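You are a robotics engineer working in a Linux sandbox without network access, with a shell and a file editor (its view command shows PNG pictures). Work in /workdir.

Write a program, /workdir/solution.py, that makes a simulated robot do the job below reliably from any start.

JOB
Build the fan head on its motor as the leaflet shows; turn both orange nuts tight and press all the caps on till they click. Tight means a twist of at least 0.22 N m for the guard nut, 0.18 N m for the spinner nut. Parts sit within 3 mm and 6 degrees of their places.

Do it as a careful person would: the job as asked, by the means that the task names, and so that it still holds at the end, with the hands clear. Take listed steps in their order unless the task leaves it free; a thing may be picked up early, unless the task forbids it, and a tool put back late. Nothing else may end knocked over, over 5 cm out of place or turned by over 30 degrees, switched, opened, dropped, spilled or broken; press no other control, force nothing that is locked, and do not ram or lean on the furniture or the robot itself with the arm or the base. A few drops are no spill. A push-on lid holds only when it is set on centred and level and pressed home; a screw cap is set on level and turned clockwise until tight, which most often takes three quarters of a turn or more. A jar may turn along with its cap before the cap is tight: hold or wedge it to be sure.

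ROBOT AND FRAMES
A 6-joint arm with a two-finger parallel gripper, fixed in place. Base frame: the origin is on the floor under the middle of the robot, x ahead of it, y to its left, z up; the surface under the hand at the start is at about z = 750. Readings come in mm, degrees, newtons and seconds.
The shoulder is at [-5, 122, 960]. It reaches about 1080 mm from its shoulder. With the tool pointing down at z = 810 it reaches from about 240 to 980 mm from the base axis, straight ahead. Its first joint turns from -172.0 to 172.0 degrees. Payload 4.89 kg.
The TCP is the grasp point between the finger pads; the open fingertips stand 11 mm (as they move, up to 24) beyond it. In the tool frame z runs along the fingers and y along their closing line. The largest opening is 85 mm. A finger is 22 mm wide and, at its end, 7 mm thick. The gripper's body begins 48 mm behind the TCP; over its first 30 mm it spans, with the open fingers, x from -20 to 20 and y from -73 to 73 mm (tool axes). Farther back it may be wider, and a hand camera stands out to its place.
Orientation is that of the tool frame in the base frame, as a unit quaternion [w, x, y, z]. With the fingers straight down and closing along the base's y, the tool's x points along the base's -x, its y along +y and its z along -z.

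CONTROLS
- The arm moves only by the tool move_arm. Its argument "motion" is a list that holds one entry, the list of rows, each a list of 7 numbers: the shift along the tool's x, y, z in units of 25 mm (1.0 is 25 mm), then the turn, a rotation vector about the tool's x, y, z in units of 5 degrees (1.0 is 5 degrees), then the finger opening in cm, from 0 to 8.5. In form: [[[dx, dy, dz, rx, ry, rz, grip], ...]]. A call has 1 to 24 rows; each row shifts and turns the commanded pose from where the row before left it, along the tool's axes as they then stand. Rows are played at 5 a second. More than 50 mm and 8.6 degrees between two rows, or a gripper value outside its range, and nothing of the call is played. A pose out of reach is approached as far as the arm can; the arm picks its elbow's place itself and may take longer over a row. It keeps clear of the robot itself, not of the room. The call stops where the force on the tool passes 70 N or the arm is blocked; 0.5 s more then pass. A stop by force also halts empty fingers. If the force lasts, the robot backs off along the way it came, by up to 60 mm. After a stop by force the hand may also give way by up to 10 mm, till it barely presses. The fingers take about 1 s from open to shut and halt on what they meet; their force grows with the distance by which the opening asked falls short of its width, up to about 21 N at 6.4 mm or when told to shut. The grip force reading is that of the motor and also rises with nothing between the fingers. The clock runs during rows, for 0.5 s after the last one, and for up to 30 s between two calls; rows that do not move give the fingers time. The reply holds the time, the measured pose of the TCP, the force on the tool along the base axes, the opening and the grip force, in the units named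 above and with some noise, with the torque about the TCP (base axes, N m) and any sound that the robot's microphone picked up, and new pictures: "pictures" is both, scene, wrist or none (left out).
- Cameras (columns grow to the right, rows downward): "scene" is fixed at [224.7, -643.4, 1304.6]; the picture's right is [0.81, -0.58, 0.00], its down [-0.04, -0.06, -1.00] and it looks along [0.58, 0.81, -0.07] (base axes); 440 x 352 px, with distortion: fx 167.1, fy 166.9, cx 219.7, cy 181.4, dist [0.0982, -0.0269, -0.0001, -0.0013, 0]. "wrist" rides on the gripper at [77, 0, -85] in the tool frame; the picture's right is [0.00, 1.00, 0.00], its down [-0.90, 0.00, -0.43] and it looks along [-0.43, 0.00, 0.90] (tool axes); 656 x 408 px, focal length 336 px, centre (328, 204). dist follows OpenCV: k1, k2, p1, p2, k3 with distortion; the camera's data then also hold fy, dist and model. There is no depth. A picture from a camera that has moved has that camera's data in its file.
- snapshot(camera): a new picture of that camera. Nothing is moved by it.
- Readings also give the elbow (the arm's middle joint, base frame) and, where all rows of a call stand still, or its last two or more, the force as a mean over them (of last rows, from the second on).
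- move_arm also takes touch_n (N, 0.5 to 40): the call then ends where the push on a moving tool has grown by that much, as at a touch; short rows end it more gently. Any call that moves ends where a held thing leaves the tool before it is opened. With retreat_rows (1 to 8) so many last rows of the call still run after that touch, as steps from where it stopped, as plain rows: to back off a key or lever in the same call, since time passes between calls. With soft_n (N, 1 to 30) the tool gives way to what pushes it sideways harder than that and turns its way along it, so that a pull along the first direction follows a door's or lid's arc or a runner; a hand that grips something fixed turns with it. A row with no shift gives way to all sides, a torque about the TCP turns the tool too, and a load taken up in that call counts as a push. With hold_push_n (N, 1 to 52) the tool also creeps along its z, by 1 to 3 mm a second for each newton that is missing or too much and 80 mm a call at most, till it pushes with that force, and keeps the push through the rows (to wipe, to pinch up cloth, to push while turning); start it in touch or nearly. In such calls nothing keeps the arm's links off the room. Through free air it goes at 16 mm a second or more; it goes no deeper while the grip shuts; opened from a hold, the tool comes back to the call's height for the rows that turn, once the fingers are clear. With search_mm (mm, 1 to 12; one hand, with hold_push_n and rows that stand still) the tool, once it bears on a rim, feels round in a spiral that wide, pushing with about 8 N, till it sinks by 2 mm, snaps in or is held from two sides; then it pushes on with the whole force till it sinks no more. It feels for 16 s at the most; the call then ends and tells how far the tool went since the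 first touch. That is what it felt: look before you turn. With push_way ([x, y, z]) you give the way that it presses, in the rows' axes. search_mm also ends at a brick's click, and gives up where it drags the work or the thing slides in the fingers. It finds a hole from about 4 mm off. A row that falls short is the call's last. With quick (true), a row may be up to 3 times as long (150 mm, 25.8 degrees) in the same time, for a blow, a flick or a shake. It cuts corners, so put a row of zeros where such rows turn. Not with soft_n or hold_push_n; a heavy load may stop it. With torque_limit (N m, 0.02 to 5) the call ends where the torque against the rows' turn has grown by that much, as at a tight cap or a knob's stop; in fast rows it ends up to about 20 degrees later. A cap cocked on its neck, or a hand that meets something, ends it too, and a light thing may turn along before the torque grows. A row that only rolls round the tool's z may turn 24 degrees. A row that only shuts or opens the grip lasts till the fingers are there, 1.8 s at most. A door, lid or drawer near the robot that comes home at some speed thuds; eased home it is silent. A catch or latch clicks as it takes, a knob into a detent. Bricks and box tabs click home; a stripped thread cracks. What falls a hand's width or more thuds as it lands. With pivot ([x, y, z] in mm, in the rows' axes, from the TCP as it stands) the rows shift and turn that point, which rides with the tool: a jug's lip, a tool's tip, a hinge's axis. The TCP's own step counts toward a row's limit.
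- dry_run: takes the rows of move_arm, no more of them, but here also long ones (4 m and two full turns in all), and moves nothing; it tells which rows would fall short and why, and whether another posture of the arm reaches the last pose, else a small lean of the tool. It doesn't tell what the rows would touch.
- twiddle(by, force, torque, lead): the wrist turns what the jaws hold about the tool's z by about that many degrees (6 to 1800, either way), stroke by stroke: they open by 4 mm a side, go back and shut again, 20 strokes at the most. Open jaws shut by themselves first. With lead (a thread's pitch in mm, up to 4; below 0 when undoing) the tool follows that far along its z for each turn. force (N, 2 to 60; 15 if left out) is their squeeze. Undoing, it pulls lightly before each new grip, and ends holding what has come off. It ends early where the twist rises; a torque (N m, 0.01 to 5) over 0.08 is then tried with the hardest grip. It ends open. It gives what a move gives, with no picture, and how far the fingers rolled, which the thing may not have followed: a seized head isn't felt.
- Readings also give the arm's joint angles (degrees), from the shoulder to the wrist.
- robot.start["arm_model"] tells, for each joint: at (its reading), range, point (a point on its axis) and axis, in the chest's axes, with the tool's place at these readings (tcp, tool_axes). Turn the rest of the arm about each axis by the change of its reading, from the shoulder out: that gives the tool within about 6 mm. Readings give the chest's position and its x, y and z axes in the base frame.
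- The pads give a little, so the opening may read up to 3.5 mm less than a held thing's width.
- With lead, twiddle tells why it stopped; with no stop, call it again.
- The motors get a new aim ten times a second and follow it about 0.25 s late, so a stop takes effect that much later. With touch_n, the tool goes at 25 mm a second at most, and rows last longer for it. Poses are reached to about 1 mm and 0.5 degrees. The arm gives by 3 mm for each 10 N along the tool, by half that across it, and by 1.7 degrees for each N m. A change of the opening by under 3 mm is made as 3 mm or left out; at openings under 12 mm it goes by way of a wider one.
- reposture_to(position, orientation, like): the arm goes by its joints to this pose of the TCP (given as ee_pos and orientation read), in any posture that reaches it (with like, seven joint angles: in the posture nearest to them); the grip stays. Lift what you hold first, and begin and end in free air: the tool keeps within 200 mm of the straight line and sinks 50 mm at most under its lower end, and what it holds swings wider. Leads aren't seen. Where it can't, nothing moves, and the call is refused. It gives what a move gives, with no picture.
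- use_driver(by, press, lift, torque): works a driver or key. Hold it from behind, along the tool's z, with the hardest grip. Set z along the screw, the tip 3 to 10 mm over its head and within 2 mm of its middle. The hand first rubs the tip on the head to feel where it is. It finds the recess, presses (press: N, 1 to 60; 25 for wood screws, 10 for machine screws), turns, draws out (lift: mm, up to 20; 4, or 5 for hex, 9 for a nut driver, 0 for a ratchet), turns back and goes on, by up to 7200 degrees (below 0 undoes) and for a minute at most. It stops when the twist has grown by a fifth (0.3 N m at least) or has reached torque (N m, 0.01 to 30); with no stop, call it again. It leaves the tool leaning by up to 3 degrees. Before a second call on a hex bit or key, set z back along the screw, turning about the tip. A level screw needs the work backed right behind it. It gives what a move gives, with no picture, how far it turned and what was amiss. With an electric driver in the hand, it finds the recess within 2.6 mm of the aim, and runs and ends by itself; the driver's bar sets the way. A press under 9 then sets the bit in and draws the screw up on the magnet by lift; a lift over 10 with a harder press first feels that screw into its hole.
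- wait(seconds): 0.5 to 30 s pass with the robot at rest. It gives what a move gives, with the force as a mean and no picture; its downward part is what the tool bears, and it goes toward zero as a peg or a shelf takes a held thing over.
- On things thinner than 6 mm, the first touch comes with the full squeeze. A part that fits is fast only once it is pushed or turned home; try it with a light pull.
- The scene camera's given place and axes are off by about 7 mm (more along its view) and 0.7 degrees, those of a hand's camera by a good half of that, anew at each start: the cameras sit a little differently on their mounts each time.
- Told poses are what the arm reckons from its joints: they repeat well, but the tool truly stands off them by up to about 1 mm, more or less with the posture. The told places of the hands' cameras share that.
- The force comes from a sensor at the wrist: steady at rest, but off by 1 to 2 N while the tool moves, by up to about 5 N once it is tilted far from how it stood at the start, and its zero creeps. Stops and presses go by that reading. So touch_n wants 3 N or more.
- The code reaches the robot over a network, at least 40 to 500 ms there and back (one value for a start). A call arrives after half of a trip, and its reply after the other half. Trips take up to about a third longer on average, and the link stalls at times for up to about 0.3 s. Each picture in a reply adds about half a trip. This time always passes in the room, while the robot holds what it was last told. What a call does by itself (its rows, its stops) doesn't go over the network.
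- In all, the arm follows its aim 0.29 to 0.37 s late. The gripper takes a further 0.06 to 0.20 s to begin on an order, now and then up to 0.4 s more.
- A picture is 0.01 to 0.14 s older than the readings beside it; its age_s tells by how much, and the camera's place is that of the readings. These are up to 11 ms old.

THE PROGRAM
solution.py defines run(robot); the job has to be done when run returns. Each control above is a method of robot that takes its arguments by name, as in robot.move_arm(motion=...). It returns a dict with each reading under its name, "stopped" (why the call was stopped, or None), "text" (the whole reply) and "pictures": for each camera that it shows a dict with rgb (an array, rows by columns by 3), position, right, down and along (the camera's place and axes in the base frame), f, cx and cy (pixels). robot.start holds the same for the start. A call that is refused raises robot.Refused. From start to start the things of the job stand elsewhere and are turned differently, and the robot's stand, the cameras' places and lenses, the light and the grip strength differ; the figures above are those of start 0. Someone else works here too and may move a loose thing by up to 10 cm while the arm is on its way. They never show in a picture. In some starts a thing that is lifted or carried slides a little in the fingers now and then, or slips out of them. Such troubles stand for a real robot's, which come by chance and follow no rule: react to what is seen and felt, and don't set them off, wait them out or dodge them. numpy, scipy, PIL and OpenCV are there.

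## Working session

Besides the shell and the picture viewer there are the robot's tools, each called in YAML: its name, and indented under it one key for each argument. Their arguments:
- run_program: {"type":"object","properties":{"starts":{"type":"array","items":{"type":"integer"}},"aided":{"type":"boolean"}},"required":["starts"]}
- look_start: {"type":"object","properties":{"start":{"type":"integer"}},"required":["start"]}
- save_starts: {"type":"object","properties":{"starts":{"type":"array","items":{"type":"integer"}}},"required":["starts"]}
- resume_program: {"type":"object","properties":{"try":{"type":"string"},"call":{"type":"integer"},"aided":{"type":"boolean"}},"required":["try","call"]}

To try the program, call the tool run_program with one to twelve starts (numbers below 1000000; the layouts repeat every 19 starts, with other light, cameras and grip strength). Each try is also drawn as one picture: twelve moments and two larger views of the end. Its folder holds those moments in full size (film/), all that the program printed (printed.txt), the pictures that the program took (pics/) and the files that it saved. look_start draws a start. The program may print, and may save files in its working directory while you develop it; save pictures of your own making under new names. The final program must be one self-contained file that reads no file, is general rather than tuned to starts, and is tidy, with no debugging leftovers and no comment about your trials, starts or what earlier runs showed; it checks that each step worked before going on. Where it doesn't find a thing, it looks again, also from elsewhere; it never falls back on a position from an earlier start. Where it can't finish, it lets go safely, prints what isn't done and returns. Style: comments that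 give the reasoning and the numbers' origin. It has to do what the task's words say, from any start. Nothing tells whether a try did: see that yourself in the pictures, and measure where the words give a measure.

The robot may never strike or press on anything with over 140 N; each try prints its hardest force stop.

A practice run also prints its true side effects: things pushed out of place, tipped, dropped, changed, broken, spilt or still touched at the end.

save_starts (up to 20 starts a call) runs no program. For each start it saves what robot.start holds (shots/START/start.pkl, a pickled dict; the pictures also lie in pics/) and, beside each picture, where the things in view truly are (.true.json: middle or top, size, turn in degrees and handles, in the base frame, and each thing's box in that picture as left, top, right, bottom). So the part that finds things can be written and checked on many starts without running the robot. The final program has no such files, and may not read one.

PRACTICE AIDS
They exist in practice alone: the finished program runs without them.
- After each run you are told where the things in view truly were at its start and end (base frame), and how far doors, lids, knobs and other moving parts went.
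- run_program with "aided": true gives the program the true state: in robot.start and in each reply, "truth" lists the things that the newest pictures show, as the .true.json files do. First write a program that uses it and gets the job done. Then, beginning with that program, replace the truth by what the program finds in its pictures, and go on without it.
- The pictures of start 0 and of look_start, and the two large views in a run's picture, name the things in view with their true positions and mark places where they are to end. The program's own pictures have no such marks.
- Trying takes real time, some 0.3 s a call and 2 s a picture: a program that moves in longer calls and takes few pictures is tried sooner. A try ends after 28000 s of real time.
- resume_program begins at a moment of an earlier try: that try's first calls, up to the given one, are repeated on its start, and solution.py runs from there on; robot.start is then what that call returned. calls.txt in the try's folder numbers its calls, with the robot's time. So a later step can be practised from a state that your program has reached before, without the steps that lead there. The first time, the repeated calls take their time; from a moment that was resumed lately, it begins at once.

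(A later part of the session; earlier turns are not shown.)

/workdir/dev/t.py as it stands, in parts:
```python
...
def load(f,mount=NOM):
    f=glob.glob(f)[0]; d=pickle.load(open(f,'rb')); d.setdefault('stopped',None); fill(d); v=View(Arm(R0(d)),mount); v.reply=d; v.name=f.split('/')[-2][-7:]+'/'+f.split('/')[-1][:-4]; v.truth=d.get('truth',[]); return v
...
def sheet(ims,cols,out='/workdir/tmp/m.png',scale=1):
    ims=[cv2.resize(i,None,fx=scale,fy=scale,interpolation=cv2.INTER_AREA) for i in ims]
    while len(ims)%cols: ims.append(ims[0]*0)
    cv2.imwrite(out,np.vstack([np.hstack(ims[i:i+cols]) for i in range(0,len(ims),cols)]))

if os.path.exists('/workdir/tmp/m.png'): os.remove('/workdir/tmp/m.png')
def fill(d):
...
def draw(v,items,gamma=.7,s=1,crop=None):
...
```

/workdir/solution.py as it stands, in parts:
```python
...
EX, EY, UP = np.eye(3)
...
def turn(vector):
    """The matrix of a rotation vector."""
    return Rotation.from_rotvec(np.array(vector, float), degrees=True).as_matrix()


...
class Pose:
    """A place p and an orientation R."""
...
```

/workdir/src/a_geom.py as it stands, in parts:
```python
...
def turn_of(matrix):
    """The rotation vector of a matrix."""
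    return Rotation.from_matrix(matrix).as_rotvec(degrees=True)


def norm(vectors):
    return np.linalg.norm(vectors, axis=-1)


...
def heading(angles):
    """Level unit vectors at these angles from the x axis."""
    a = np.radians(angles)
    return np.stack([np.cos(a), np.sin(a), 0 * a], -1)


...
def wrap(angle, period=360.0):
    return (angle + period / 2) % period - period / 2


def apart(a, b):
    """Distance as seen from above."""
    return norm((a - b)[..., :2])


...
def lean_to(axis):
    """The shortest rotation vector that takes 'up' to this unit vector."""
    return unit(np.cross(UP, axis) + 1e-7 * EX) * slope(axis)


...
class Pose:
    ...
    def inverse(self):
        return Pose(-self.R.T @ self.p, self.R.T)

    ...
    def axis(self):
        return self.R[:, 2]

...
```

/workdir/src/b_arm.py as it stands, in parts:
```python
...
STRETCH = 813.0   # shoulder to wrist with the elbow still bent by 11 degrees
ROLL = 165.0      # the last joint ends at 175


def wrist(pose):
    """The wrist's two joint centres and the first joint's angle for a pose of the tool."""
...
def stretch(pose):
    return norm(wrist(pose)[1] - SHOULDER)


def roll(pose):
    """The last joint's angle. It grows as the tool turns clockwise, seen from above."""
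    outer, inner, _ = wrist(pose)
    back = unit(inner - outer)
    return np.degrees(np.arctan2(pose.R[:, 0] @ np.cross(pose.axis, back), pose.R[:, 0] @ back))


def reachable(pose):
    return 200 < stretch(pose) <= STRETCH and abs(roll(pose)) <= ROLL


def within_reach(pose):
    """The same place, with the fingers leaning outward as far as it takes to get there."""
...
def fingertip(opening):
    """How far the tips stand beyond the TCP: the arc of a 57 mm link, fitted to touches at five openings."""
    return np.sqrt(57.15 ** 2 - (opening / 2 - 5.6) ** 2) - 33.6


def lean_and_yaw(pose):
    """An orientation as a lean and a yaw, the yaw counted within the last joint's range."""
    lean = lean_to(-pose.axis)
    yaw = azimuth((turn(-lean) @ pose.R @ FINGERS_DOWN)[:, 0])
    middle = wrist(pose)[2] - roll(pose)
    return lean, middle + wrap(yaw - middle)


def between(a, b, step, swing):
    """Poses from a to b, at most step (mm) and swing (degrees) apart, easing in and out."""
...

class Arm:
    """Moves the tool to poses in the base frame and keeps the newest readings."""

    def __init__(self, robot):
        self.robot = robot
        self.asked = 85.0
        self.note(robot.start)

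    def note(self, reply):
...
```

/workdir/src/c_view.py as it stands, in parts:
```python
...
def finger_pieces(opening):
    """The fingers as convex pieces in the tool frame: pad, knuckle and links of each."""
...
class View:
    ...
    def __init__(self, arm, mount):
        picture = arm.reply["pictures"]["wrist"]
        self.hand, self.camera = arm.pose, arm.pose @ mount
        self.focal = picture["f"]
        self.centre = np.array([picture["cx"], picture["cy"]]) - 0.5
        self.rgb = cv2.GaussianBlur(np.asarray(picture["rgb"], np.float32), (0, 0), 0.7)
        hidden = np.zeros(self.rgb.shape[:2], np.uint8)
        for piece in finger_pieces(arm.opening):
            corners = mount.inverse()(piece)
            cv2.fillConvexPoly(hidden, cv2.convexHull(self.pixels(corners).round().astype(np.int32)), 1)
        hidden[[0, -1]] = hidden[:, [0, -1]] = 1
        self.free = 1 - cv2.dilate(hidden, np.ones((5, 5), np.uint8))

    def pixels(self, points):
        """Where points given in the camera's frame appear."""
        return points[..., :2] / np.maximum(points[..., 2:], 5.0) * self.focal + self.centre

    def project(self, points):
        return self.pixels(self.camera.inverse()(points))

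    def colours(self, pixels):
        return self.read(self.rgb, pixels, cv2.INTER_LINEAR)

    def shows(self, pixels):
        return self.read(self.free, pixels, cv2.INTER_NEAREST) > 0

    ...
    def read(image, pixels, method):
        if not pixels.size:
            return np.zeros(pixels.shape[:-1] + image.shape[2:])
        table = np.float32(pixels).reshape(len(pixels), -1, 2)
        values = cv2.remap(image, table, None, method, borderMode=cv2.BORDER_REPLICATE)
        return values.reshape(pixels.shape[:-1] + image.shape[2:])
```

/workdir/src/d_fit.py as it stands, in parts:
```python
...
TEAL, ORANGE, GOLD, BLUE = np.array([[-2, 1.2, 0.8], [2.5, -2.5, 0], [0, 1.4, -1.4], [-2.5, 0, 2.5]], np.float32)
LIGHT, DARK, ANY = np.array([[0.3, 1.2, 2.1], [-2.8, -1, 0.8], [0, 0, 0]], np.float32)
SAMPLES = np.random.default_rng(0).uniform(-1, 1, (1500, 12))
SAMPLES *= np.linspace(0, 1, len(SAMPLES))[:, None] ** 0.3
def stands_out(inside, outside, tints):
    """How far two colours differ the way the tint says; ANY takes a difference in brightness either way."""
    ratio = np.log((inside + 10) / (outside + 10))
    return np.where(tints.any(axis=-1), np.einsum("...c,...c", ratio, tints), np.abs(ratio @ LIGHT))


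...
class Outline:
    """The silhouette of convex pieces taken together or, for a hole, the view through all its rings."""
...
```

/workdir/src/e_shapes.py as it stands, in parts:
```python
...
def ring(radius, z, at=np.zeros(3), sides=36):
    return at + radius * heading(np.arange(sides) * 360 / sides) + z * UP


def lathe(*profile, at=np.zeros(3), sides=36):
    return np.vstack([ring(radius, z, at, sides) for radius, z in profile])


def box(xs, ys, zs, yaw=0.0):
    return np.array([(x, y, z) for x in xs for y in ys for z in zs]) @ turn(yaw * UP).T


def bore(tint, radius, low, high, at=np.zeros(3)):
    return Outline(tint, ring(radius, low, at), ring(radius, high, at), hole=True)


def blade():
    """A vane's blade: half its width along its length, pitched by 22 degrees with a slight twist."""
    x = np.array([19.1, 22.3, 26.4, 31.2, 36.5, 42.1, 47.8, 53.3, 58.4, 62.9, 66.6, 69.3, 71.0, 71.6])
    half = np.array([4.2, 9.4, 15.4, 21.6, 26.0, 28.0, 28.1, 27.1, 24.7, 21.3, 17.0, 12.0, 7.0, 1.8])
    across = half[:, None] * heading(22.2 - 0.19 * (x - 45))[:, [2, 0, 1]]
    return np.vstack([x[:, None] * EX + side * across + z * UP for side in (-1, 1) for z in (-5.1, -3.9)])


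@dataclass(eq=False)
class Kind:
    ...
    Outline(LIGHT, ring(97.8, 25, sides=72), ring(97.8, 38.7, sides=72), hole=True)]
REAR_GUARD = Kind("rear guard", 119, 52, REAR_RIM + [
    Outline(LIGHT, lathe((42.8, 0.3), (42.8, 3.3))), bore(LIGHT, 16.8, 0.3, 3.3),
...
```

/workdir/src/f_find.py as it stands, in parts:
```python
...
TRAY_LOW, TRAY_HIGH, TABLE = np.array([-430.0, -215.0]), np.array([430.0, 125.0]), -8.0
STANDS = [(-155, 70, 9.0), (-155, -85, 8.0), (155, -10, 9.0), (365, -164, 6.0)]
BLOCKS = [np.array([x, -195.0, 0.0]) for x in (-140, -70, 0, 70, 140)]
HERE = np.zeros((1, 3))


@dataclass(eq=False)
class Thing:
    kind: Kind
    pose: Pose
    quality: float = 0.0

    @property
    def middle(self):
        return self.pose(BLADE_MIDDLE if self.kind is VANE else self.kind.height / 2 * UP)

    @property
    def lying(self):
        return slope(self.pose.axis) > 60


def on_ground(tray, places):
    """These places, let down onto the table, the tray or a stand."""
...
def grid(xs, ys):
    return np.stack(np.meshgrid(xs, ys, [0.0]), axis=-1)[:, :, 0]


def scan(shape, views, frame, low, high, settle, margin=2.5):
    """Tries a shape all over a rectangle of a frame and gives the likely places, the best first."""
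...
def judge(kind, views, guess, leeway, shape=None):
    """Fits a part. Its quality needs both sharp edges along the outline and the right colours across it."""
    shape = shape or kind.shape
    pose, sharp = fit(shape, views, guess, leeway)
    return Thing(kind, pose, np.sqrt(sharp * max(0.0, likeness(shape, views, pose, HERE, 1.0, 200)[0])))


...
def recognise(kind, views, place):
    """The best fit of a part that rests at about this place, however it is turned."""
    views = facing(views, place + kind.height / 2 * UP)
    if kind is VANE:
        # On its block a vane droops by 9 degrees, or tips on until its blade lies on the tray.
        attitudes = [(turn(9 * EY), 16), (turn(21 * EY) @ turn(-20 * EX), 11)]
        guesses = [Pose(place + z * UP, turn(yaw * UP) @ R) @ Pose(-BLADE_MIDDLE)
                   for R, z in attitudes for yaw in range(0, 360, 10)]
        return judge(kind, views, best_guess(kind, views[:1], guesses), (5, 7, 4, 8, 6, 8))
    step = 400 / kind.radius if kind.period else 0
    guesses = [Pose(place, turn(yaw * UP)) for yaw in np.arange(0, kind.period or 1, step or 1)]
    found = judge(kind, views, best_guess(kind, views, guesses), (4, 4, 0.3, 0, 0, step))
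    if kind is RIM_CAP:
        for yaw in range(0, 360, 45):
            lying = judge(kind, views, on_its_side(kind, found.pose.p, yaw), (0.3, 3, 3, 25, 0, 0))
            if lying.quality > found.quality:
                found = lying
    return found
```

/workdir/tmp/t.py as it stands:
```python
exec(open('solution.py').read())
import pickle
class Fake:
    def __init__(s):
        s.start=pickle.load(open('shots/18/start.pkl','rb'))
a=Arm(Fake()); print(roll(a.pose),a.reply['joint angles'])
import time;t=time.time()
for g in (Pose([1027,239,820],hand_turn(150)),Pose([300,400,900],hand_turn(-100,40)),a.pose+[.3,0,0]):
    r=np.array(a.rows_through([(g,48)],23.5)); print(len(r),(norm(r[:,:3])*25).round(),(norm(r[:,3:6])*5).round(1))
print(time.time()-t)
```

```bash
cd /workdir && sed -n '/^def run/,$p' runs/011_start5/solution.py; cat dev/tcal.py; cut -c1-330 runs/013_start0/printed.txt | grep -n -i -A3 twiddle | head -20; cat > dev/tstand.py <<'E'
exec(open('/workdir/dev/t.py').read())
MM,D=pickle.load(open('tmp/dims.pk','rb')); MM={k:Pose(*m) for k,m in MM.items()}
tray=Pose([668.5,392.4,758],turn(-45*UP))
vs=[load(f,MM[0]) for f in sorted(glob.glob('runs/014_start0/*.pkl')+glob.glob('runs/013_start0/*.pkl'))]
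ims=[]
for st,names in zip(STANDS,(['014_start0/01_all'],['014_start0/01_all'],['014_start0/06_pre','014_start0/11_rel'],['014_start0/25_pre'])):
  for n in names:
    v=load(f'runs/{n}.pkl',MM[0]); g=tray(grid(np.arange(-45,45,.3),np.arange(45,-45,-.3))+np.array(st))
    im=(255*(v.colours(v.project(g))[:,:,::-1]/255)**.6).astype(np.uint8).copy()
    for k in range(0,300,33): cv2.line(im,(k+17,0),(k+17,5),(0,255,255)); cv2.line(im,(0,k+17),(5,k+17),(0,255,255))
    ims.append(im)
sheet(ims,5)
E
python dev/tstand.py
```

```text
def run(robot):
    a=Arm(robot); n=[0]; known={}
    def learn(d):
        for t in d['truth']: known[(t['name'],round(t['centre'][0]/6),round(t['centre'][1]/6))]=t
    learn(robot.start)
    def look(name,pose,zs=0):
        if not reachable(within_reach(pose)): print('skip',name); return
        legs=[(pose,48)]
        if zs:
            legs=([(a.pose.at_height(zs),48)] if a.pose.p[2]<zs-3 else [])+([(pose.at_height(zs),48)] if pose.p[2]<zs-3 else [])+legs
        a.follow(legs,rest=1,pictures='wrist'); n[0]+=1; learn(a.reply)
        if a.stopped: print(a.stopped)
        g=within_reach(pose)
        if n[0]<8 or norm(a.pose.p-g.p)>2: print(name,(a.pose.p-g.p).round(1),turn_of(g.R.T@a.pose.R).round(1),round(roll(g)),a.reply['joint angles'][6])
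        pickle.dump(dict(a.reply),open(f'{name}_{n[0]:02d}.pkl','wb'))
    u,v=heading(-45),heading(45)
    get=lambda nm:[t for t in known.values() if t['name']==nm]
    M=np.array(get('clamp disc')[0]['centre'])*FLAT-155*u+10*v
    a.asked=0
    for uu in (330,110,-110,-330):
        look('survey',Pose(M+uu*u-175*v+1050*UP,hand_turn(45)))
    a.asked=85
    for yaw in (150,60,-30,-120):
        look('cal',Pose(M+935*UP,hand_turn(yaw)),960 if yaw==150 else 0)
    a.asked=0
    a.go(Pose(M+942*UP,hand_turn(-120)),rest=4); a.go(Pose(M+925*UP,hand_turn(-120)),1.5,touch_n=3); print('touch',a.pose.p,a.opening)
    pickle.dump(dict(a.reply),open('touch.pk','wb'))
    last=M
    things=[t for t in known.values() if t['name'] not in ('motor housing','fan head tray','fan head leaflet')]
    vanes=sorted(get('fan vane'),key=lambda t:np.dot(t['centre'],u))
    things=[t for t in things if t not in vanes[1:4]]
    things.sort(key=lambda t:(np.dot(np.array(t['centre'])-M,v)<-120,np.dot(t['centre'],u)*(1 if np.dot(np.array(t['centre'])-M,v)<-120 else -1)))
    for t in things:
        P=np.array(t['centre'])*FLAT; w=min(85,t['size'][0]+16); top=t['foot_top_z'][1]; nm=t['name'].replace(' ','')
        h=top+22
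        if nm=='fanvane': P=P-25*v
        if nm=='rimcap': w=50; h=805
        if nm=='rearguard': h=900
        if nm=='frontguard': h=900
        a.asked=w
        front=(P-M)@v<-120 and (last-M)@v<-120
        zs=830 if front else 960 if ((P-M)@u)*((last-M)@u)<=0 else 870
        look(nm,Pose(P+(h+fingertip(w))*UP,hand_turn(45)),zs); last=P
        if nm=='rimcap' and t['tilt']>30:
            a.asked=85
            for yaw in (150,90,30,-30,-90,-150):
                look('lying',Pose(P-45*heading(yaw)+812*UP,hand_turn(yaw)))
    a.go(a.pose.at_height(900))
    pickle.dump(list(known.values()),open('known.pk','wb'))
    print([(int((t['centre']-M)@u),int((t['centre']-M)@v),t['centre'][2],t['tilt']) for t in get('rim cap')])
__name__='x'; exec(open('/workdir/dev/dims.py').read())
MM,D=pickle.load(open('tmp/dims.pk','rb')); MM={k:Pose(*m) for k,m in MM.items()}
for use in (('cal',),('cal','survey_02'),('cal','survey')):
  print(use)
  for s in (5,9,16,18):
    cv=[load(f) for f in sorted(glob.glob(f'runs/011_start{s}/*.pkl')) if any(u in f for u in use)]; m=[t for t in cv[1].truth if t['name']=='motor housing'][0]['centre']
    z=pickle.load(open(f'runs/011_start{s}/touch.pk','rb'))['ee_pos'][2]-83.8; g=Pose([m[0],m[1],z],turn(-45*UP))
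    x,q=adjust(motor(D['motor housing']),cv,lambda x,v:(v.camera.nudged(x[:6])).inverse()@g.nudged(x[6:]),[7,7,14,1,1,1,3,3,0,0,0,2])
    y,q=adjust(motor(D['motor housing']),cv,lambda y,v:(v.camera.nudged((x+y)[:6])).inverse()@g.nudged((x+y)[6:]),np.array([7,7,14,1,1,1,3,3,0,0,0,2])/2); x=x+y
    E=NOM.nudged(x[:6])@MM[s].inverse(); print(s,x[:8],round(q,2),*[E(p)-p for p in ([0,0,20],[0,0,60],[0,110,30])])
10:twiddle t 151.2 [667.5 392.3 884.9] F [0.8, -0.4, 0.2] T [0.05, 0.11, 0.0] w 73.9 | mean force: [0.7, -0.32, 0.0] / fingers rolled: 1160.0 / strokes: 7
11-    guard nut [668.0, 392.0, 864.0] yaw -124.0 tilt 0 [857.0, 871.0]
12-    motor housing [668.0, 392.0, 833.0] yaw -45.0 tilt 0 [758.0, 908.0]
13:twiddle t 219.9 [667.8 392.6 882.5] F [0.5, -0.2, -0.3] T [0.02, 0.1, -0.01] w 73.9 | mean force: [0.85, -0.11, -0.22] / fingers rolled: 900.0 / strokes: 6
14-    guard nut [668.0, 392.0, 861.0] yaw 57.0 tilt 0 [854.0, 868.0]
15-    motor housing [668.0, 392.0, 833.0] yaw -45.0 tilt 0 [758.0, 908.0]
16-    guard nut [668.0, 392.0, 861.0] yaw 57.0 tilt 0 [854.0, 868.0]
```

View /workdir/tmp/m.png

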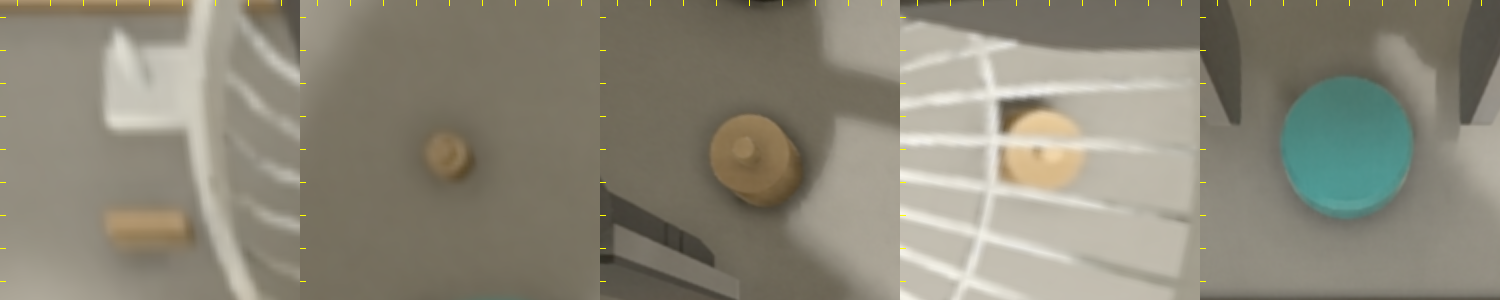

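```bash
cd /workdir && cat > dev/trim.py <<'E'
exec(open('/workdir/dev/t.py').read())
MM,D=pickle.load(open('tmp/dims.pk','rb')); MM={k:Pose(*m) for k,m in MM.items()}
ims=[]
for s in (5,16):
    vs=[load(f,MM[s]) for f in sorted(glob.glob(f'runs/011_start{s}/survey*.pkl'))]
    K=pickle.load(open(f'runs/011_start{s}/known.pk','rb')); m=[t for t in K if t['name']=='motor housing'][0]['centre']
    tray=Pose([m[0],m[1],758],turn(-45*UP)); print([(t['name'],t['size'],tray.inverse()(t['centre'])) for t in K if 'fan head' in t['name']])
    xs=np.arange(-560,560,1.);g=tray(grid(xs,np.arange(260,-300,-1.)))
    parts=[v.colours(v.project(g[:,i*280:(i+1)*280])) for i,v in enumerate(vs[::-1])]
    im=(255*(np.hstack(parts)[:,:,::-1]/255)**.8).astype(np.uint8).copy()
    for x in range(-430,431,20):
        for y in (-215,125): im[260-y,x+560]=(0,0,255)
    for y in range(-215,126,10):
        for x in (-430,430): im[260-y,x+560]=(0,0,255)
    ims.append(im)
sheet(ims,1)
E
python dev/trim.py
cat > dev/thand.py <<'E'
exec(open('/workdir/dev/t.py').read().replace("os.remove('/workdir/tmp/m.png')","pass"))
MM,D=pickle.load(open('tmp/dims.pk','rb')); MM={k:Pose(*m) for k,m in MM.items()}
G=np.float32([-6,-0.3,5.5]); RIM_CAP.shape=[Outline(G,lathe((6.7, 0.1), (6.7, 11.7), (4, 13.6), (1, 14.1)),spacing=3),Outline(ANY,ring(6.7,11.7),spacing=5)]
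ims=[]
for f in sorted(glob.glob('runs/01[234]_start0/*above.pkl')):
    v=load(f,MM[0]); T=[t for t in v.truth if any(t['name'].endswith(k.name) for k in PARTS)]
    t=min(T,key=lambda t:norm(np.array(t['centre'])-v.hand([0,0,15]))) if '012' not in f else [t for t in T if t['name']=='rear guard'][0]
    k=[k for k in PARTS if t['name'].endswith(k.name)][0]; c=np.array(t['centre']); h=57 if k is FRONT_GUARD else k.height
    g=Pose(c-h/2*UP,turn(t['yaw']*UP)); th=judge(k,[v],g,(3,3,3,6,6,4 if k.period else 0))
    print(v.name,k.name,'q %.2f'%th.quality,'d',v.hand.R.T@(th.pose(h/2*UP)-c),'tilt',v.hand.R.T@lean_to(th.pose.axis),t['tilt'],'yaw %.1f'%wrap(th.pose.yaw-t['yaw']))
    ims.append(draw(v,[(k.shape,th.pose)],.7,.5))
sheet(ims,4,'tmp/m2.png')
E
python dev/thand.py
```

```text
[('fan head tray', [860.0, 340.0, 29.0], array([  0.  , -45.25,   6.  ])), ('fan head leaflet', [420.0, 193.0, 265.0], array([ 57.98, 271.53, 125.  ]))]
[('fan head tray', [860.0, 340.0, 29.0], array([ -0.71, -44.55,   6.  ])), ('fan head leaflet', [420.0, 193.0, 265.0], array([ 47.38, 263.75, 125.  ]))]
_start0/04_above rear guard q 0.39 d [0.15 1.05 0.6 ] tilt [ 4.02  1.39 -0.  ] 4 yaw -0.3
_start0/05_above rear guard q 0.46 d [ 0.36 -0.01  0.74] tilt [ 4.1  1.2 -0. ] 4 yaw -0.7
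_start0/03_above guard washer q 0.84 d [ 0.3  -0.54  0.97] tilt [-1.05  0.81 -0.  ] 1 yaw -0.0
_start0/07_above guard nut q 0.69 d [-0.87  0.16  1.02] tilt [ 0.12 -1.49  0.  ] 0 yaw 0.0
_start0/13_above drive collar q 0.60 d [0.62 0.28 0.58] tilt [-0.05 -0.06  0.  ] 0 yaw 0.0
_start0/17_above vane hub q 0.70 d [-0.18  0.47  0.61] tilt [ 0.65 -0.07 -0.  ] 1 yaw 0.4
_start0/03_above clamp disc q 0.30 d [ 0.58 -0.3   0.83] tilt [-1.28  0.05  0.  ] 1 yaw -0.0
_start0/07_above spinner nut q 0.63 d [-0.34 -0.41  0.58] tilt [-0.47 -0.06 -0.  ] 0 yaw -0.0
_start0/13_above front guard q 0.43 d [0.16 0.2  0.53] tilt [-0.07  0.64  0.  ] 0 yaw 0.1
_start0/17_above rim cap q 0.67 d [0.15 0.86 0.07] tilt [-0.39 -0.39  0.  ] 1 yaw 0.0
_start0/21_above rim cap q 0.62 d [0.33 0.69 0.34] tilt [ 0.66 -0.51 -0.  ] 1 yaw -0.0
_start0/26_above hub cap q 0.76 d [-0.31  0.46  0.22] tilt [ 0.28  0.02 -0.  ] 0 yaw 0.0
```

View /workdir/tmp/m.png

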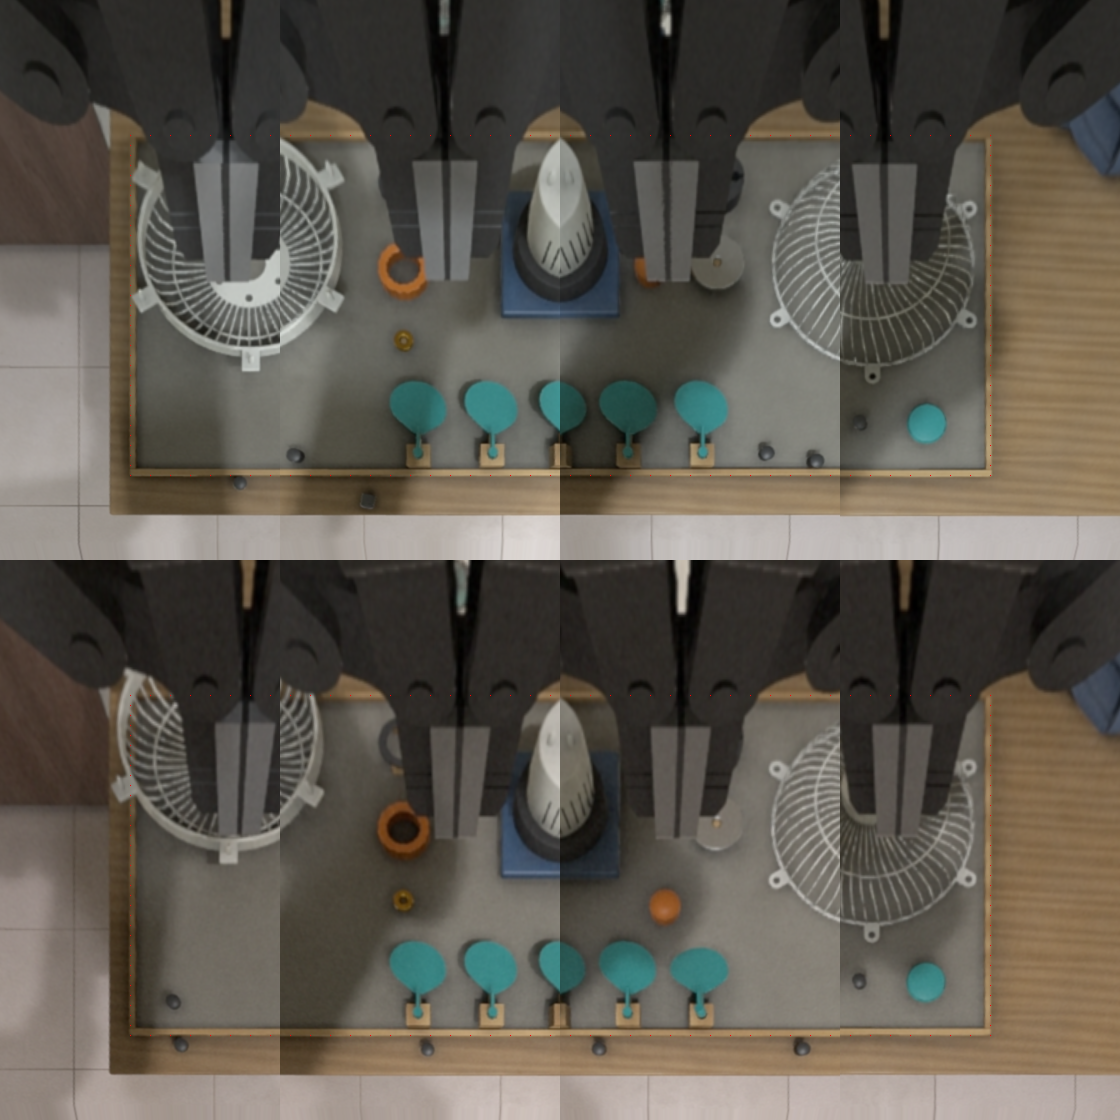

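View /workdir/tmp/m2.png

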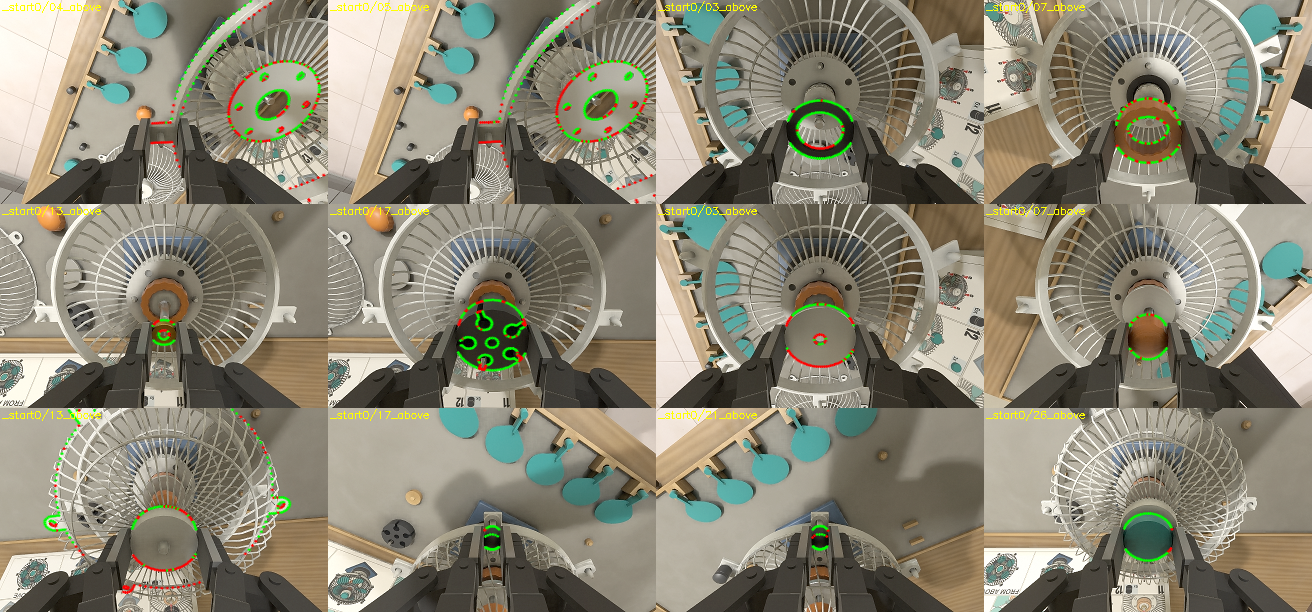

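```bash
cd /workdir && cp -r src tmp/src_v0 && python - <<'E'
import re
def sub(f,a,b,n=1):
    s=open(f).read(); assert a in s,(f,a); open(f,'w').write(s.replace(a,b) if n==0 else s.replace(a,b,n))
# arm: legs may be openings
s=open('src/b_arm.py').read()
s=s[:s.index('class Arm:')]+'''class Trouble(Exception):
    """A step did not go as planned."""


class Arm:
    """Moves the tool to poses in the base frame and keeps the newest readings."""

    def __init__(self, robot):
        self.robot = robot
        self.asked = WIDE
        self.clicks = 0
        self.note(robot.start)

    def note(self, reply):
        w, x, y, z = reply["orientation"]
        self.reply = reply
        self.pose = Pose(reply["ee_pos"], Rotation.from_quat([x, y, z, w]).as_matrix())
        self.opening = reply["opening"]
        self.stopped = reply["stopped"] or ""
        self.clicks += any(sound in str(reply.get("heard")) for sound in ("snap", "click"))

    def row(self, shift=(0, 0, 0), rotation=(0, 0, 0)):
        return [float(x) / 25 for x in shift] + [float(x) / 5 for x in rotation] + [float(self.asked) / 10]

    def play(self, rows, **options):
        """Plays rows, 24 to a call, until one is stopped."""
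        for first in range(0, len(rows), 24):
            last = first + 24 >= len(rows)
            given = {k: v for k, v in options.items() if last or k != "pictures"}
            self.note(self.robot.move_arm(motion=[rows[first:first + 24]], **given))
            if self.stopped:
                break

    def rows_between(self, now, goal, step, swing):
        rows = []
        for pose in between(now, goal, step, swing):
            change = now.inverse() @ pose
            rotation = turn_of(change.R)
            if norm(change.p) < 1e-6 and norm(rotation[:2]) < 1e-3:
                rows.append(self.row(rotation=rotation[2] * UP))
            else:
                n = max(1, int(np.ceil(norm(rotation) / 8.5)))
                rows += [self.row(turn(-rotation * i / n) @ change.p / n, rotation / n) for i in range(n)]
            now = pose
        return rows

    def follow(self, *legs, swing=23.5, rest=0, **options):
        """Goes through legs, each a finger opening or a pose with its mm per row, then rests for so many rows."""
        rows, now = [], self.pose
        for leg in legs:
            if np.isscalar(leg):
                self.asked = min(leg, WIDE)
                rows.append(self.row())
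            else:
                goal = within_reach(leg[0])
                rows += self.rows_between(now, goal, leg[1], swing)
                now = goal
        self.play(rows + [self.row()] * rest, **options)
        if self.stopped and "touch_n" not in options:
            raise Trouble("the arm was " + self.stopped)
'''
s=s.replace("ROLL = 165.0      # the last joint ends at 175\n","ROLL = 165.0      # the last joint ends at 175\nWIDE, SHUT = 85.0, 0.0\nHALF_FINGER = 11.0\n")
s=s.replace('''def lean_and_yaw(pose):''','''def lowest_corner(hand, opening):
    """The height of the lowest corner of the pads."""
    return hand([[x, 0, fingertip(opening)] for x in (-HALF_FINGER, HALF_FINGER)])[:, 2].min()


def lean_and_yaw(pose):''')
s=s.replace("return 200 < stretch(pose) <= STRETCH and abs(roll(pose)) <= ROLL",'"""Whether the arm gets there with some bend to spare for small corrections."""\n    return 200 < stretch(pose) <= STRETCH - 6 and abs(roll(pose)) <= ROLL')
open('src/b_arm.py','w').write(s)

sub('src/c_view.py','''        hidden = np.zeros(self.rgb.shape[:2], np.uint8)
        for piece in finger_pieces(arm.opening):
            corners = mount.inverse()(piece)
            cv2.fillConvexPoly(hidden, cv2.convexHull(self.pixels(corners).round().astype(np.int32)), 1)
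        hidden[[0, -1]] = hidden[:, [0, -1]] = 1
        self.free = 1 - cv2.dilate(hidden, np.ones((5, 5), np.uint8))
''','''        self.free = np.zeros(self.rgb.shape[:2], np.uint8)
        self.free[3:-3, 3:-3] = 1
        for piece in finger_pieces(arm.opening):
            self.hide(arm.pose(piece))

    def hide(self, points):
        """Takes the part of the picture that a convex body covers out of use."""
        if self.camera.inverse()(points)[:, 2].max() > 0:
            hull = cv2.convexHull(self.project(points).round().astype(np.int32))
            cv2.fillConvexPoly(self.free, hull, 0)
            cv2.polylines(self.free, [hull], True, 0, 4)
''')
sub('src/d_fit.py','''LIGHT, DARK, ANY = np.array([[0.3, 1.2, 2.1], [-2.8, -1, 0.8], [0, 0, 0]], np.float32)
''','''# In the hand's shadow a black cap is hardly darker than its ground, but it is greyer.
LIGHT, DARK, GREY, ANY = np.array([[0.3, 1.2, 2.1], [-2.8, -1, 0.8], [-6, -0.3, 5.5], [0, 0, 0]], np.float32)
''')
s=open('src/e_shapes.py').read()
s=s[:s.index('@dataclass')]+'''def spokes(angles, distance, top, radius):
    return [(*(distance * heading(a))[:2], top, radius) for a in angles]


@dataclass(eq=False)
class Kind:
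    """A kind of part. Its frame has z up from the middle of its underside."""
    name: str
    radius: float
    height: float
    shape: list
    width: float = 0.0    # between the pads
    tips: float = 0.0     # the fingertips reach down to this height on it
    seat: float = 0.0     # its height over the tray once it is put on
    plunge: float = 0.0   # how far it slides down to its seat after it meets its shaft, pins or socket
    period: float = 0.0   # it looks the same after this turn; 0 where its turn does not matter
    count: int = 1
    bulk: list = None     # upright cylinders (x, y, top, radius) that cover it, where one will not do


SIX, FIVE = np.arange(0, 360, 60), np.arange(0, 360, 72)
PIN_CIRCLE, SOCKET_CIRCLE = 111.3, 16.5

# Sizes are fitted to the parts' edges in close pictures from several sides; the seats add up from them.
MOTOR = Kind("motor", 60, 150, [
    Outline(LIGHT, lathe((43, 88), (42.4, 89.4), (41, 90)), behind=[lathe((43, 76), (43, 50))]),
    Outline(ANY, lathe((15.9, 90), (15.9, 107))),
    Outline(ANY, lathe((3.9, 112), (3.9, 148.1))),
    Outline(BLUE, np.vstack([box((-59.7, 59.7), (-59.7, 59.7), (2, 12.3)), box((-58.2, 58.2), (-58.2, 58.2), [13.8])]),
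            behind=[lathe((46, 90), (56, 30), (56, 10))], spacing=6)],
    period=90, bulk=[(0, 0, 30, 56), (0, 0, 90, 46), (0, 0, 108, 16), (0, 0, 150, 4), *spokes((0, 180), 34, 99, 4)])
REAR_GUARD = Kind("rear guard", 119, 52, [
    Outline(LIGHT, lathe((101.5, 25), (101.5, 38.7), sides=72),
            *[box((100, 118.8), (-8, 8), (36.2, 38.7), a) for a in SIX]),
    Outline(LIGHT, ring(97.8, 25, sides=72), ring(97.8, 38.7, sides=72), hole=True),
    Outline(LIGHT, lathe((42.8, 0.3), (42.8, 3.3))), bore(LIGHT, 16.8, 0.3, 3.3),
    *[bore(LIGHT, 3.9, 0.3, 3.3, 34 * heading(a)) for a in SIX]],
    width=21.5, tips=28, seat=90, plunge=18, period=60, bulk=[(0, 0, 39, 102), *spokes(SIX, PIN_CIRCLE, 48, 9)])
FRONT_GUARD = Kind("front guard", 119, 51, [
    Outline(LIGHT, ring(101.5, 1.9, sides=72),
            *[np.vstack([lathe((7.4, 0), (7.4, 3), at=111 * heading(a), sides=16), box([100], (-7.4, 7.4), (0, 3), a)])
              for a in SIX]),
    Outline(LIGHT, lathe((25, 37.4), (25, 48.9), (22, 51))),
    *[bore(LIGHT, 3.9, 0, 3, PIN_CIRCLE * heading(a)) for a in SIX]],
    width=50, tips=41, seat=129.5, plunge=13, period=60,
    bulk=[(0, 0, 14, 102), (0, 0, 24, 98), (0, 0, 33, 89), (0, 0, 40, 74), (0, 0, 57, 25), *spokes(SIX, 111, 3, 8)])
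WASHER = Kind("guard washer", 25, 3, [Outline(DARK, lathe((24.9, -0.4), (24.9, 2.6))), bore(DARK, 17.3, -0.4, 2.6)],
              width=50, tips=-1.5, seat=93, plunge=15)
GUARD_NUT = Kind("guard nut", 25, 14, [
    Outline(ORANGE, lathe((24.4, -0.3), (24.4, 13.7))), bore(ORANGE, 16.6, -0.3, 13.7)],
    width=49.5, tips=5, seat=103, plunge=5)
COLLAR = Kind("drive collar", 9.5, 6, [
    Outline(GOLD, lathe((9, 0), (9.6, 0.6), (9.6, 5.4), (9, 6))), Outline(ANY, ring(4, 6))],
    width=19, tips=0.5, seat=112, plunge=38)
HUB = Kind("vane hub", 26, 16, [
    Outline(DARK, lathe((25.8, 0), (25.8, 16))), Outline(DARK, ring(4.2, 16)),
    *[Outline(DARK, ring(5, 16, SOCKET_CIRCLE * heading(a)), box((18, 25.8), (-1.95, 1.95), [16], a), spacing=3)
      for a in FIVE]],
    width=51.6, tips=4, seat=118, plunge=32, period=72)
DISC = Kind("clamp disc", 26, 5, [Outline(2 * LIGHT, lathe((25.9, 0.1), (25.9, 4.9))), Outline(DARK, ring(4.2, 4.5))],
            width=52, tips=-0.5, seat=134, plunge=16)
SPINNER = Kind("spinner nut", 15, 22, [
    Outline(ORANGE, lathe((14.8, 0.6), (14.8, 14.5), (12, 19.2), (8, 21.6), (3, 22.4)))],
    width=29.6, tips=3, seat=146, plunge=4)
RIM_CAP = Kind("rim cap", 7, 14, [
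    Outline(GREY, lathe((6.7, 0.1), (6.7, 11.7), (4, 13.6), (1, 14.1)), spacing=3),
    Outline(ANY, ring(6.7, 11.7), spacing=5)],
    width=13.6, tips=3.5, seat=134, plunge=8, count=6)
HUB_CAP = Kind("hub cap", 19, 10.5, [Outline(TEAL, lathe((19.1, 0.1), (19.1, 6.2), (15.8, 10.5)))],
               width=38, tips=1, seat=182, plunge=5)
# A vane's frame is at the top of its peg instead, with x toward the blade.
VANE = Kind("vane", 4.5, 0, [
    Outline(TEAL, lathe((4.5, 0), (4.5, -11.3)), box((0, 24.2), (-1.4, 1.4), (0, -11.3)), blade(), spacing=3)],
    width=9, tips=-4.3, seat=134, plunge=11.3, period=360, count=5,
    bulk=[(0, 0, 0, 4.5), (12, 0, 0, 3), (45, 0, -1, 28), (46, 9, 7, 19)])
BLADE_MIDDLE = np.array([46.0, 0.0, -4.5])
BLADE_FROM_AFAR = [Outline(TEAL, ring(25.5, 12))]
# The parts, those that are easiest to tell first.
PARTS = [REAR_GUARD, FRONT_GUARD, VANE, GUARD_NUT, SPINNER, HUB_CAP, HUB, WASHER, COLLAR, RIM_CAP, DISC]
'''
open('src/e_shapes.py','w').write(s)

sub('src/f_find.py','''    @property
    def lying(self):''','''    @property
    def corners(self):
        return self.pose(np.vstack([piece for outline in self.kind.shape for piece in outline.pieces]))

    @property
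    def lying(self):''')
sub('src/f_find.py','''BLOCKS = [np.array([x, -195.0, 0.0]) for x in (-140, -70, 0, 70, 140)]''','''BLOCKS = [(x, -196, 21.0) for x in (-140, -70, 0, 70, 140)]''')
sub('src/f_find.py',"(0.3, 3, 3, 25, 0, 0))","(0.3, 2, 2, 25, 0, 0))")
open('src/f_find.py','a').write('''

def find_motor(view, floor):
    """The best fit of the motor in one view, with its base at this height."""
    under = view.camera.p + view.camera.axis * (floor - view.camera.p[2]) / view.camera.axis[2]
    guesses = [Pose(place, turn(yaw * UP)) for yaw in range(0, 90, 15)
               for place in scan(MOTOR.shape, [view], Pose(under, turn(yaw * UP)), (-400, -400), (400, 400),
                                 lambda places: places, 5)[:1]]
    return max([judge(MOTOR, [view], guess, (6, 6, 0, 0, 0, 10)) for guess in guesses],
               key=lambda thing: thing.quality, default=Thing(MOTOR, Pose()))


def find_tray(views, motor):
    """Of the four ways that the motor's square base allows, the one that puts the tray's wooden rim where it is seen."""
    xs, ys = zip(TRAY_LOW + 6, TRAY_HIGH - 6)
    rim = [(x, y, 4, 0, np.sign(y)) for x in np.linspace(*xs, 80) for y in ys]
    rim = np.array(rim + [(x, y, 4, np.sign(x), 0) for x in xs for y in np.linspace(*ys, 30)])
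    outward = np.pad(rim[:, 3:], ((0, 0), (0, 1)))

    def suits(tray):
        total = 0.0
        for view in views:
            wood, floor = (view.project(tray(rim[:, :3] + way * outward)) for way in (3, -10))
            contrast = stands_out(view.colours(wood), view.colours(floor), -BLUE)
            total += np.clip(contrast - 0.2, -0.5, 0.5)[view.shows(wood) & view.shows(floor)].sum()
        return total

    return max((motor @ Pose(R=turn(yaw * UP)) for yaw in range(0, 360, 90)), key=suits)


def find_parts(views, tray, built, mistaken):
    """All parts that are not built in yet. What is known is blanked out, so that it is not taken for something else."""
    def blank(points):
        for view in views:
            view.hide(points)

    for thing in built:
        blank(thing.corners)
    found = []
    for kind in PARTS:
        wanted = kind.count - sum(thing.kind is kind for thing in built)
        if wanted:
            shape, margin = (BLADE_FROM_AFAR, 5) if kind is VANE else (kind.shape, 2.5)
            places = scan(shape, views, tray, TRAY_LOW - 50, TRAY_HIGH + (90, 30), lambda p: on_ground(tray, p), margin)
            things = [recognise(kind, views, place) for place in places[:wanted + 4]]
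            for thing in things:
                thing.quality *= 0.75 ** sum(m.kind is kind and apart(m.middle, thing.middle) < 8 for m in mistaken)
            for thing in sorted(things, key=lambda thing: -thing.quality):
                if wanted and thing.quality > SEEN and all(apart(t.middle, thing.middle) > 11 for t in found):
                    found.append(thing)
                    blank(thing.corners)
                    wanted -= 1
        if kind is VANE:
            for x, y, top in BLOCKS:
                blank(tray(box((x - 12, x + 12), (y - 11, y + 24), (0, top))))
    return found
''')
sub('src/f_find.py','HERE = np.zeros((1, 3))\n','HERE = np.zeros((1, 3))\nSEEN = 0.3   # fits of a lower quality are chance\n')
E
cat > dev/tfind.py <<'E'
exec(open('/workdir/dev/t.py').read())
MM,D=pickle.load(open('tmp/dims.pk','rb')); MM={k:Pose(*m) for k,m in MM.items()}
_r=recognise
def recognise(k,vs,p):
    th=_r(k,vs,p); T=[np.array(t['centre']) for t in K if t['name'].endswith(k.name)]
    e=min(apart(th.pose([33.5,0,-5]) if k is VANE else th.middle,t) for t in T); out.setdefault(k.name,[]).append(f'{th.quality:.2f}'+'L'*int(th.lying)+(f'({e:.1f})' if e<8 else 'x')); return th
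for s in (5,9,16,18):
    vs=[load(f,MM[s]) for f in sorted(glob.glob(f'runs/011_start{s}/survey*.pkl'))]
    K=pickle.load(open(f'runs/011_start{s}/known.pk','rb')); m=[t for t in K if t['name']=='motor housing'][0]['centre']
    tray=Pose([m[0],m[1],pickle.load(open(f'runs/011_start{s}/touch.pk','rb'))['ee_pos'][2]-173.8],turn(-45*UP))
    cv=[load(f,MM[s]) for f in sorted(glob.glob(f'runs/011_start{s}/cal*.pkl'))]
    print('tray',find_tray(cv,tray@Pose(R=turn(90*UP))).yaw,[(round(t.quality,2),round(apart(t.pose.p,tray.p))) for t in [find_motor(v,758) for v in vs]])
    out={}; t0=time.time(); F=find_parts(vs,tray,[Thing(MOTOR,tray)],[]); print(s,len(F),time.time()-t0)
    for k,o in out.items(): print('  ',k.ljust(13),*o)
for s in range(19):
    v=load(f'shots/{s}/start.pkl'); t=find_motor(v,758); print(s,round(t.quality,2),t.pose.p.round(),round(t.pose.yaw),end=' | ')
E
python dev/tfind.py
```

```text
tray -45.00000000000003 [(np.float64(0.61), 1), (np.float64(0.6), 1), (np.float64(0.62), 0), (np.float64(0.63), 1)]
5 19 12.697607040405273
   rear guard    0.81(0.7) 0.18x 0.18x 0.13x 0.14x
   front guard   0.74(0.8) 0.20x 0.18x 0.19x 0.15x
   vane          0.78(0.1) 0.77(0.5) 0.78(0.1) 0.79(0.7) 0.78(0.2) 0.10x 0.08x 0.11x 0.17x
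   guard nut     0.82(0.3) 0.18x 0.13x 0.14x 0.15x
   spinner nut   0.77(0.6) 0.00x 0.00x 0.00x 0.00x
   hub cap       0.68(0.5) 0.00x 0.00x 0.00x 0.00x
   vane hub      0.72(1.3) 0.28x 0.29x 0.34x 0.29x
   guard washer  0.43x 0.51x 0.65(0.7) 0.38x 0.00x
   drive collar  0.75(0.1) 0.38x 0.35x 0.35x 0.35x
   rim cap       0.68L(1.3) 0.73(0.4) 0.00x 0.00x 0.00x 0.00x 0.43Lx 0.45Lx 0.44Lx 0.00x
   clamp disc    0.44x 0.54x 0.00x 0.23x 0.35x
tray -45.00000000000003 [(np.float64(0.6), 2), (np.float64(0.58), 1), (np.float64(0.57), 1), (np.float64(0.5), 2)]
9 18 10.005799293518066
   rear guard    0.78(1.7) 0.18x 0.19x 0.14x 0.15x
   front guard   0.00x 0.68(1.0) 0.23x 0.12x 0.15x
   vane          0.74(0.4) 0.76(1.4) 0.77(0.5) 0.74(0.9) 0.74(0.9) 0.23x 0.07x 0.28x 0.05x
   guard nut     0.74(1.1) 0.13x 0.14x 0.13x
   spinner nut   0.73(0.8) 0.00x 0.00x 0.00x 0.00x
   hub cap       0.63(1.3) 0.00x 0.00x 0.00x 0.00x
   vane hub      0.69(0.4) 0.30x 0.24x 0.27x 0.20x
   guard washer  0.43x 0.58x 0.46x 0.45x 0.60(1.5)
   drive collar  0.56(0.9) 0.36x 0.00x 0.31x 0.20x
   rim cap       0.68(1.4) 0.67(0.9) 0.61L(2.6) 0.00x 0.00x 0.00x 0.00x 0.00x 0.00x 0.48Lx
   clamp disc    0.48x 0.39x 0.00x 0.23x 0.37x
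tray -45.00000000000003 [(np.float64(0.64), 2), (np.float64(0.6), 0), (np.float64(0.63), 1), (np.float64(0.58), 1)]
16 20 10.360652923583984
   rear guard    0.72(0.2) 0.17x 0.18x 0.16x 0.20x
   front guard   0.17x 0.71(0.9) 0.22x 0.21x 0.24x
   vane          0.79(1.1) 0.76(0.2) 0.79(0.6) 0.78(0.3) 0.75(0.9) 0.10x 0.06x 0.23x 0.27x
   guard nut     0.77(0.4) 0.14x 0.15x
   spinner nut   0.75(1.0) 0.00x 0.00x 0.00x 0.00x
   hub cap       0.70(0.6) 0.00x 0.00x 0.00x 0.00x
   vane hub      0.69(0.8) 0.26x 0.24x 0.27x 0.32x
   guard washer  0.70(1.3) 0.44x 0.37x 0.41x 0.48x
   drive collar  0.74(0.8) 0.39x 0.30x 0.35x 0.29x
   rim cap       0.72(1.2) 0.75(0.6) 0.73(0.6) 0.71(0.6) 0.00x 0.00x 0.36Lx 0.46Lx 0.72(1.0) 0.00x
   clamp disc    0.46x 0.39x 0.44x 0.00x 0.00x
tray -45.00000000000003 [(np.float64(0.61), 0), (np.float64(0.6), 1), (np.float64(0.63), 1), (np.float64(0.61), 1)]
18 17 9.128633260726929
   rear guard    0.82(1.3) 0.21x 0.19x 0.16x 0.16x
   front guard   0.70(0.7) 0.24x 0.22x 0.30x 0.18x
   vane          0.79(0.2) 0.79(0.5) 0.80(0.1) 0.78(0.1) 0.79(0.7) 0.07x 0.08x 0.06x 0.26x
   guard nut     0.77(0.8) 0.13x 0.13x
   spinner nut   0.80(0.5) 0.00x 0.00x 0.00x 0.00x
   hub cap       0.73(0.5) 0.00x 0.00x 0.00x 0.00x
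   vane hub      0.76(0.6) 0.32x 0.27x 0.28x 0.30x
   guard washer  0.43x 0.41x 0.67(0.3) 0.43x 0.41x
   drive collar  0.73(1.0) 0.35x 0.37x 0.37x 0.38x
   rim cap       0.72(1.0) 0.75(0.7) 0.72(0.2) 0.00x 0.00x 0.00x 0.00x 0.00x 0.00x 0.00x
   clamp disc    0.45x 0.47x 0.00x 0.36x 0.33x
0 0.7 [666. 393. 758.] 45 | 1 0.64 [596. 462. 758.] 45 | 2 0.49 [629. 569. 758.] 45 | 3 0.43 [759. 160. 758.] 45 | 4 0.57 [629. 429. 758.] 46 | 5 0.25 [334. 348. 758.] 60 | 6 0.67 [600. 531. 758.] 45 | 7 0.3 [702. 291. 758.] 62 | 8 0.64 [775. 431. 758.] 44 | 9 0.57 [669. 466. 758.] 45 | 10 0.33 [828. 218. 758.] 29 | 11 0.53 [644. 419. 758.] 44 | 12 0.58 [632. 429. 758.] 46 | 13 0.6 [638. 432. 758.] 45 | 14 0.53 [743. 453. 758.] 46 | 15 0.56 [604. 387. 758.] 40 | 16 0.5 [737. 389. 758.] 45 | 17 0.35 [758. 210. 758.] 45 | 18 0.67 [810. 464. 758.] 45 | 
```

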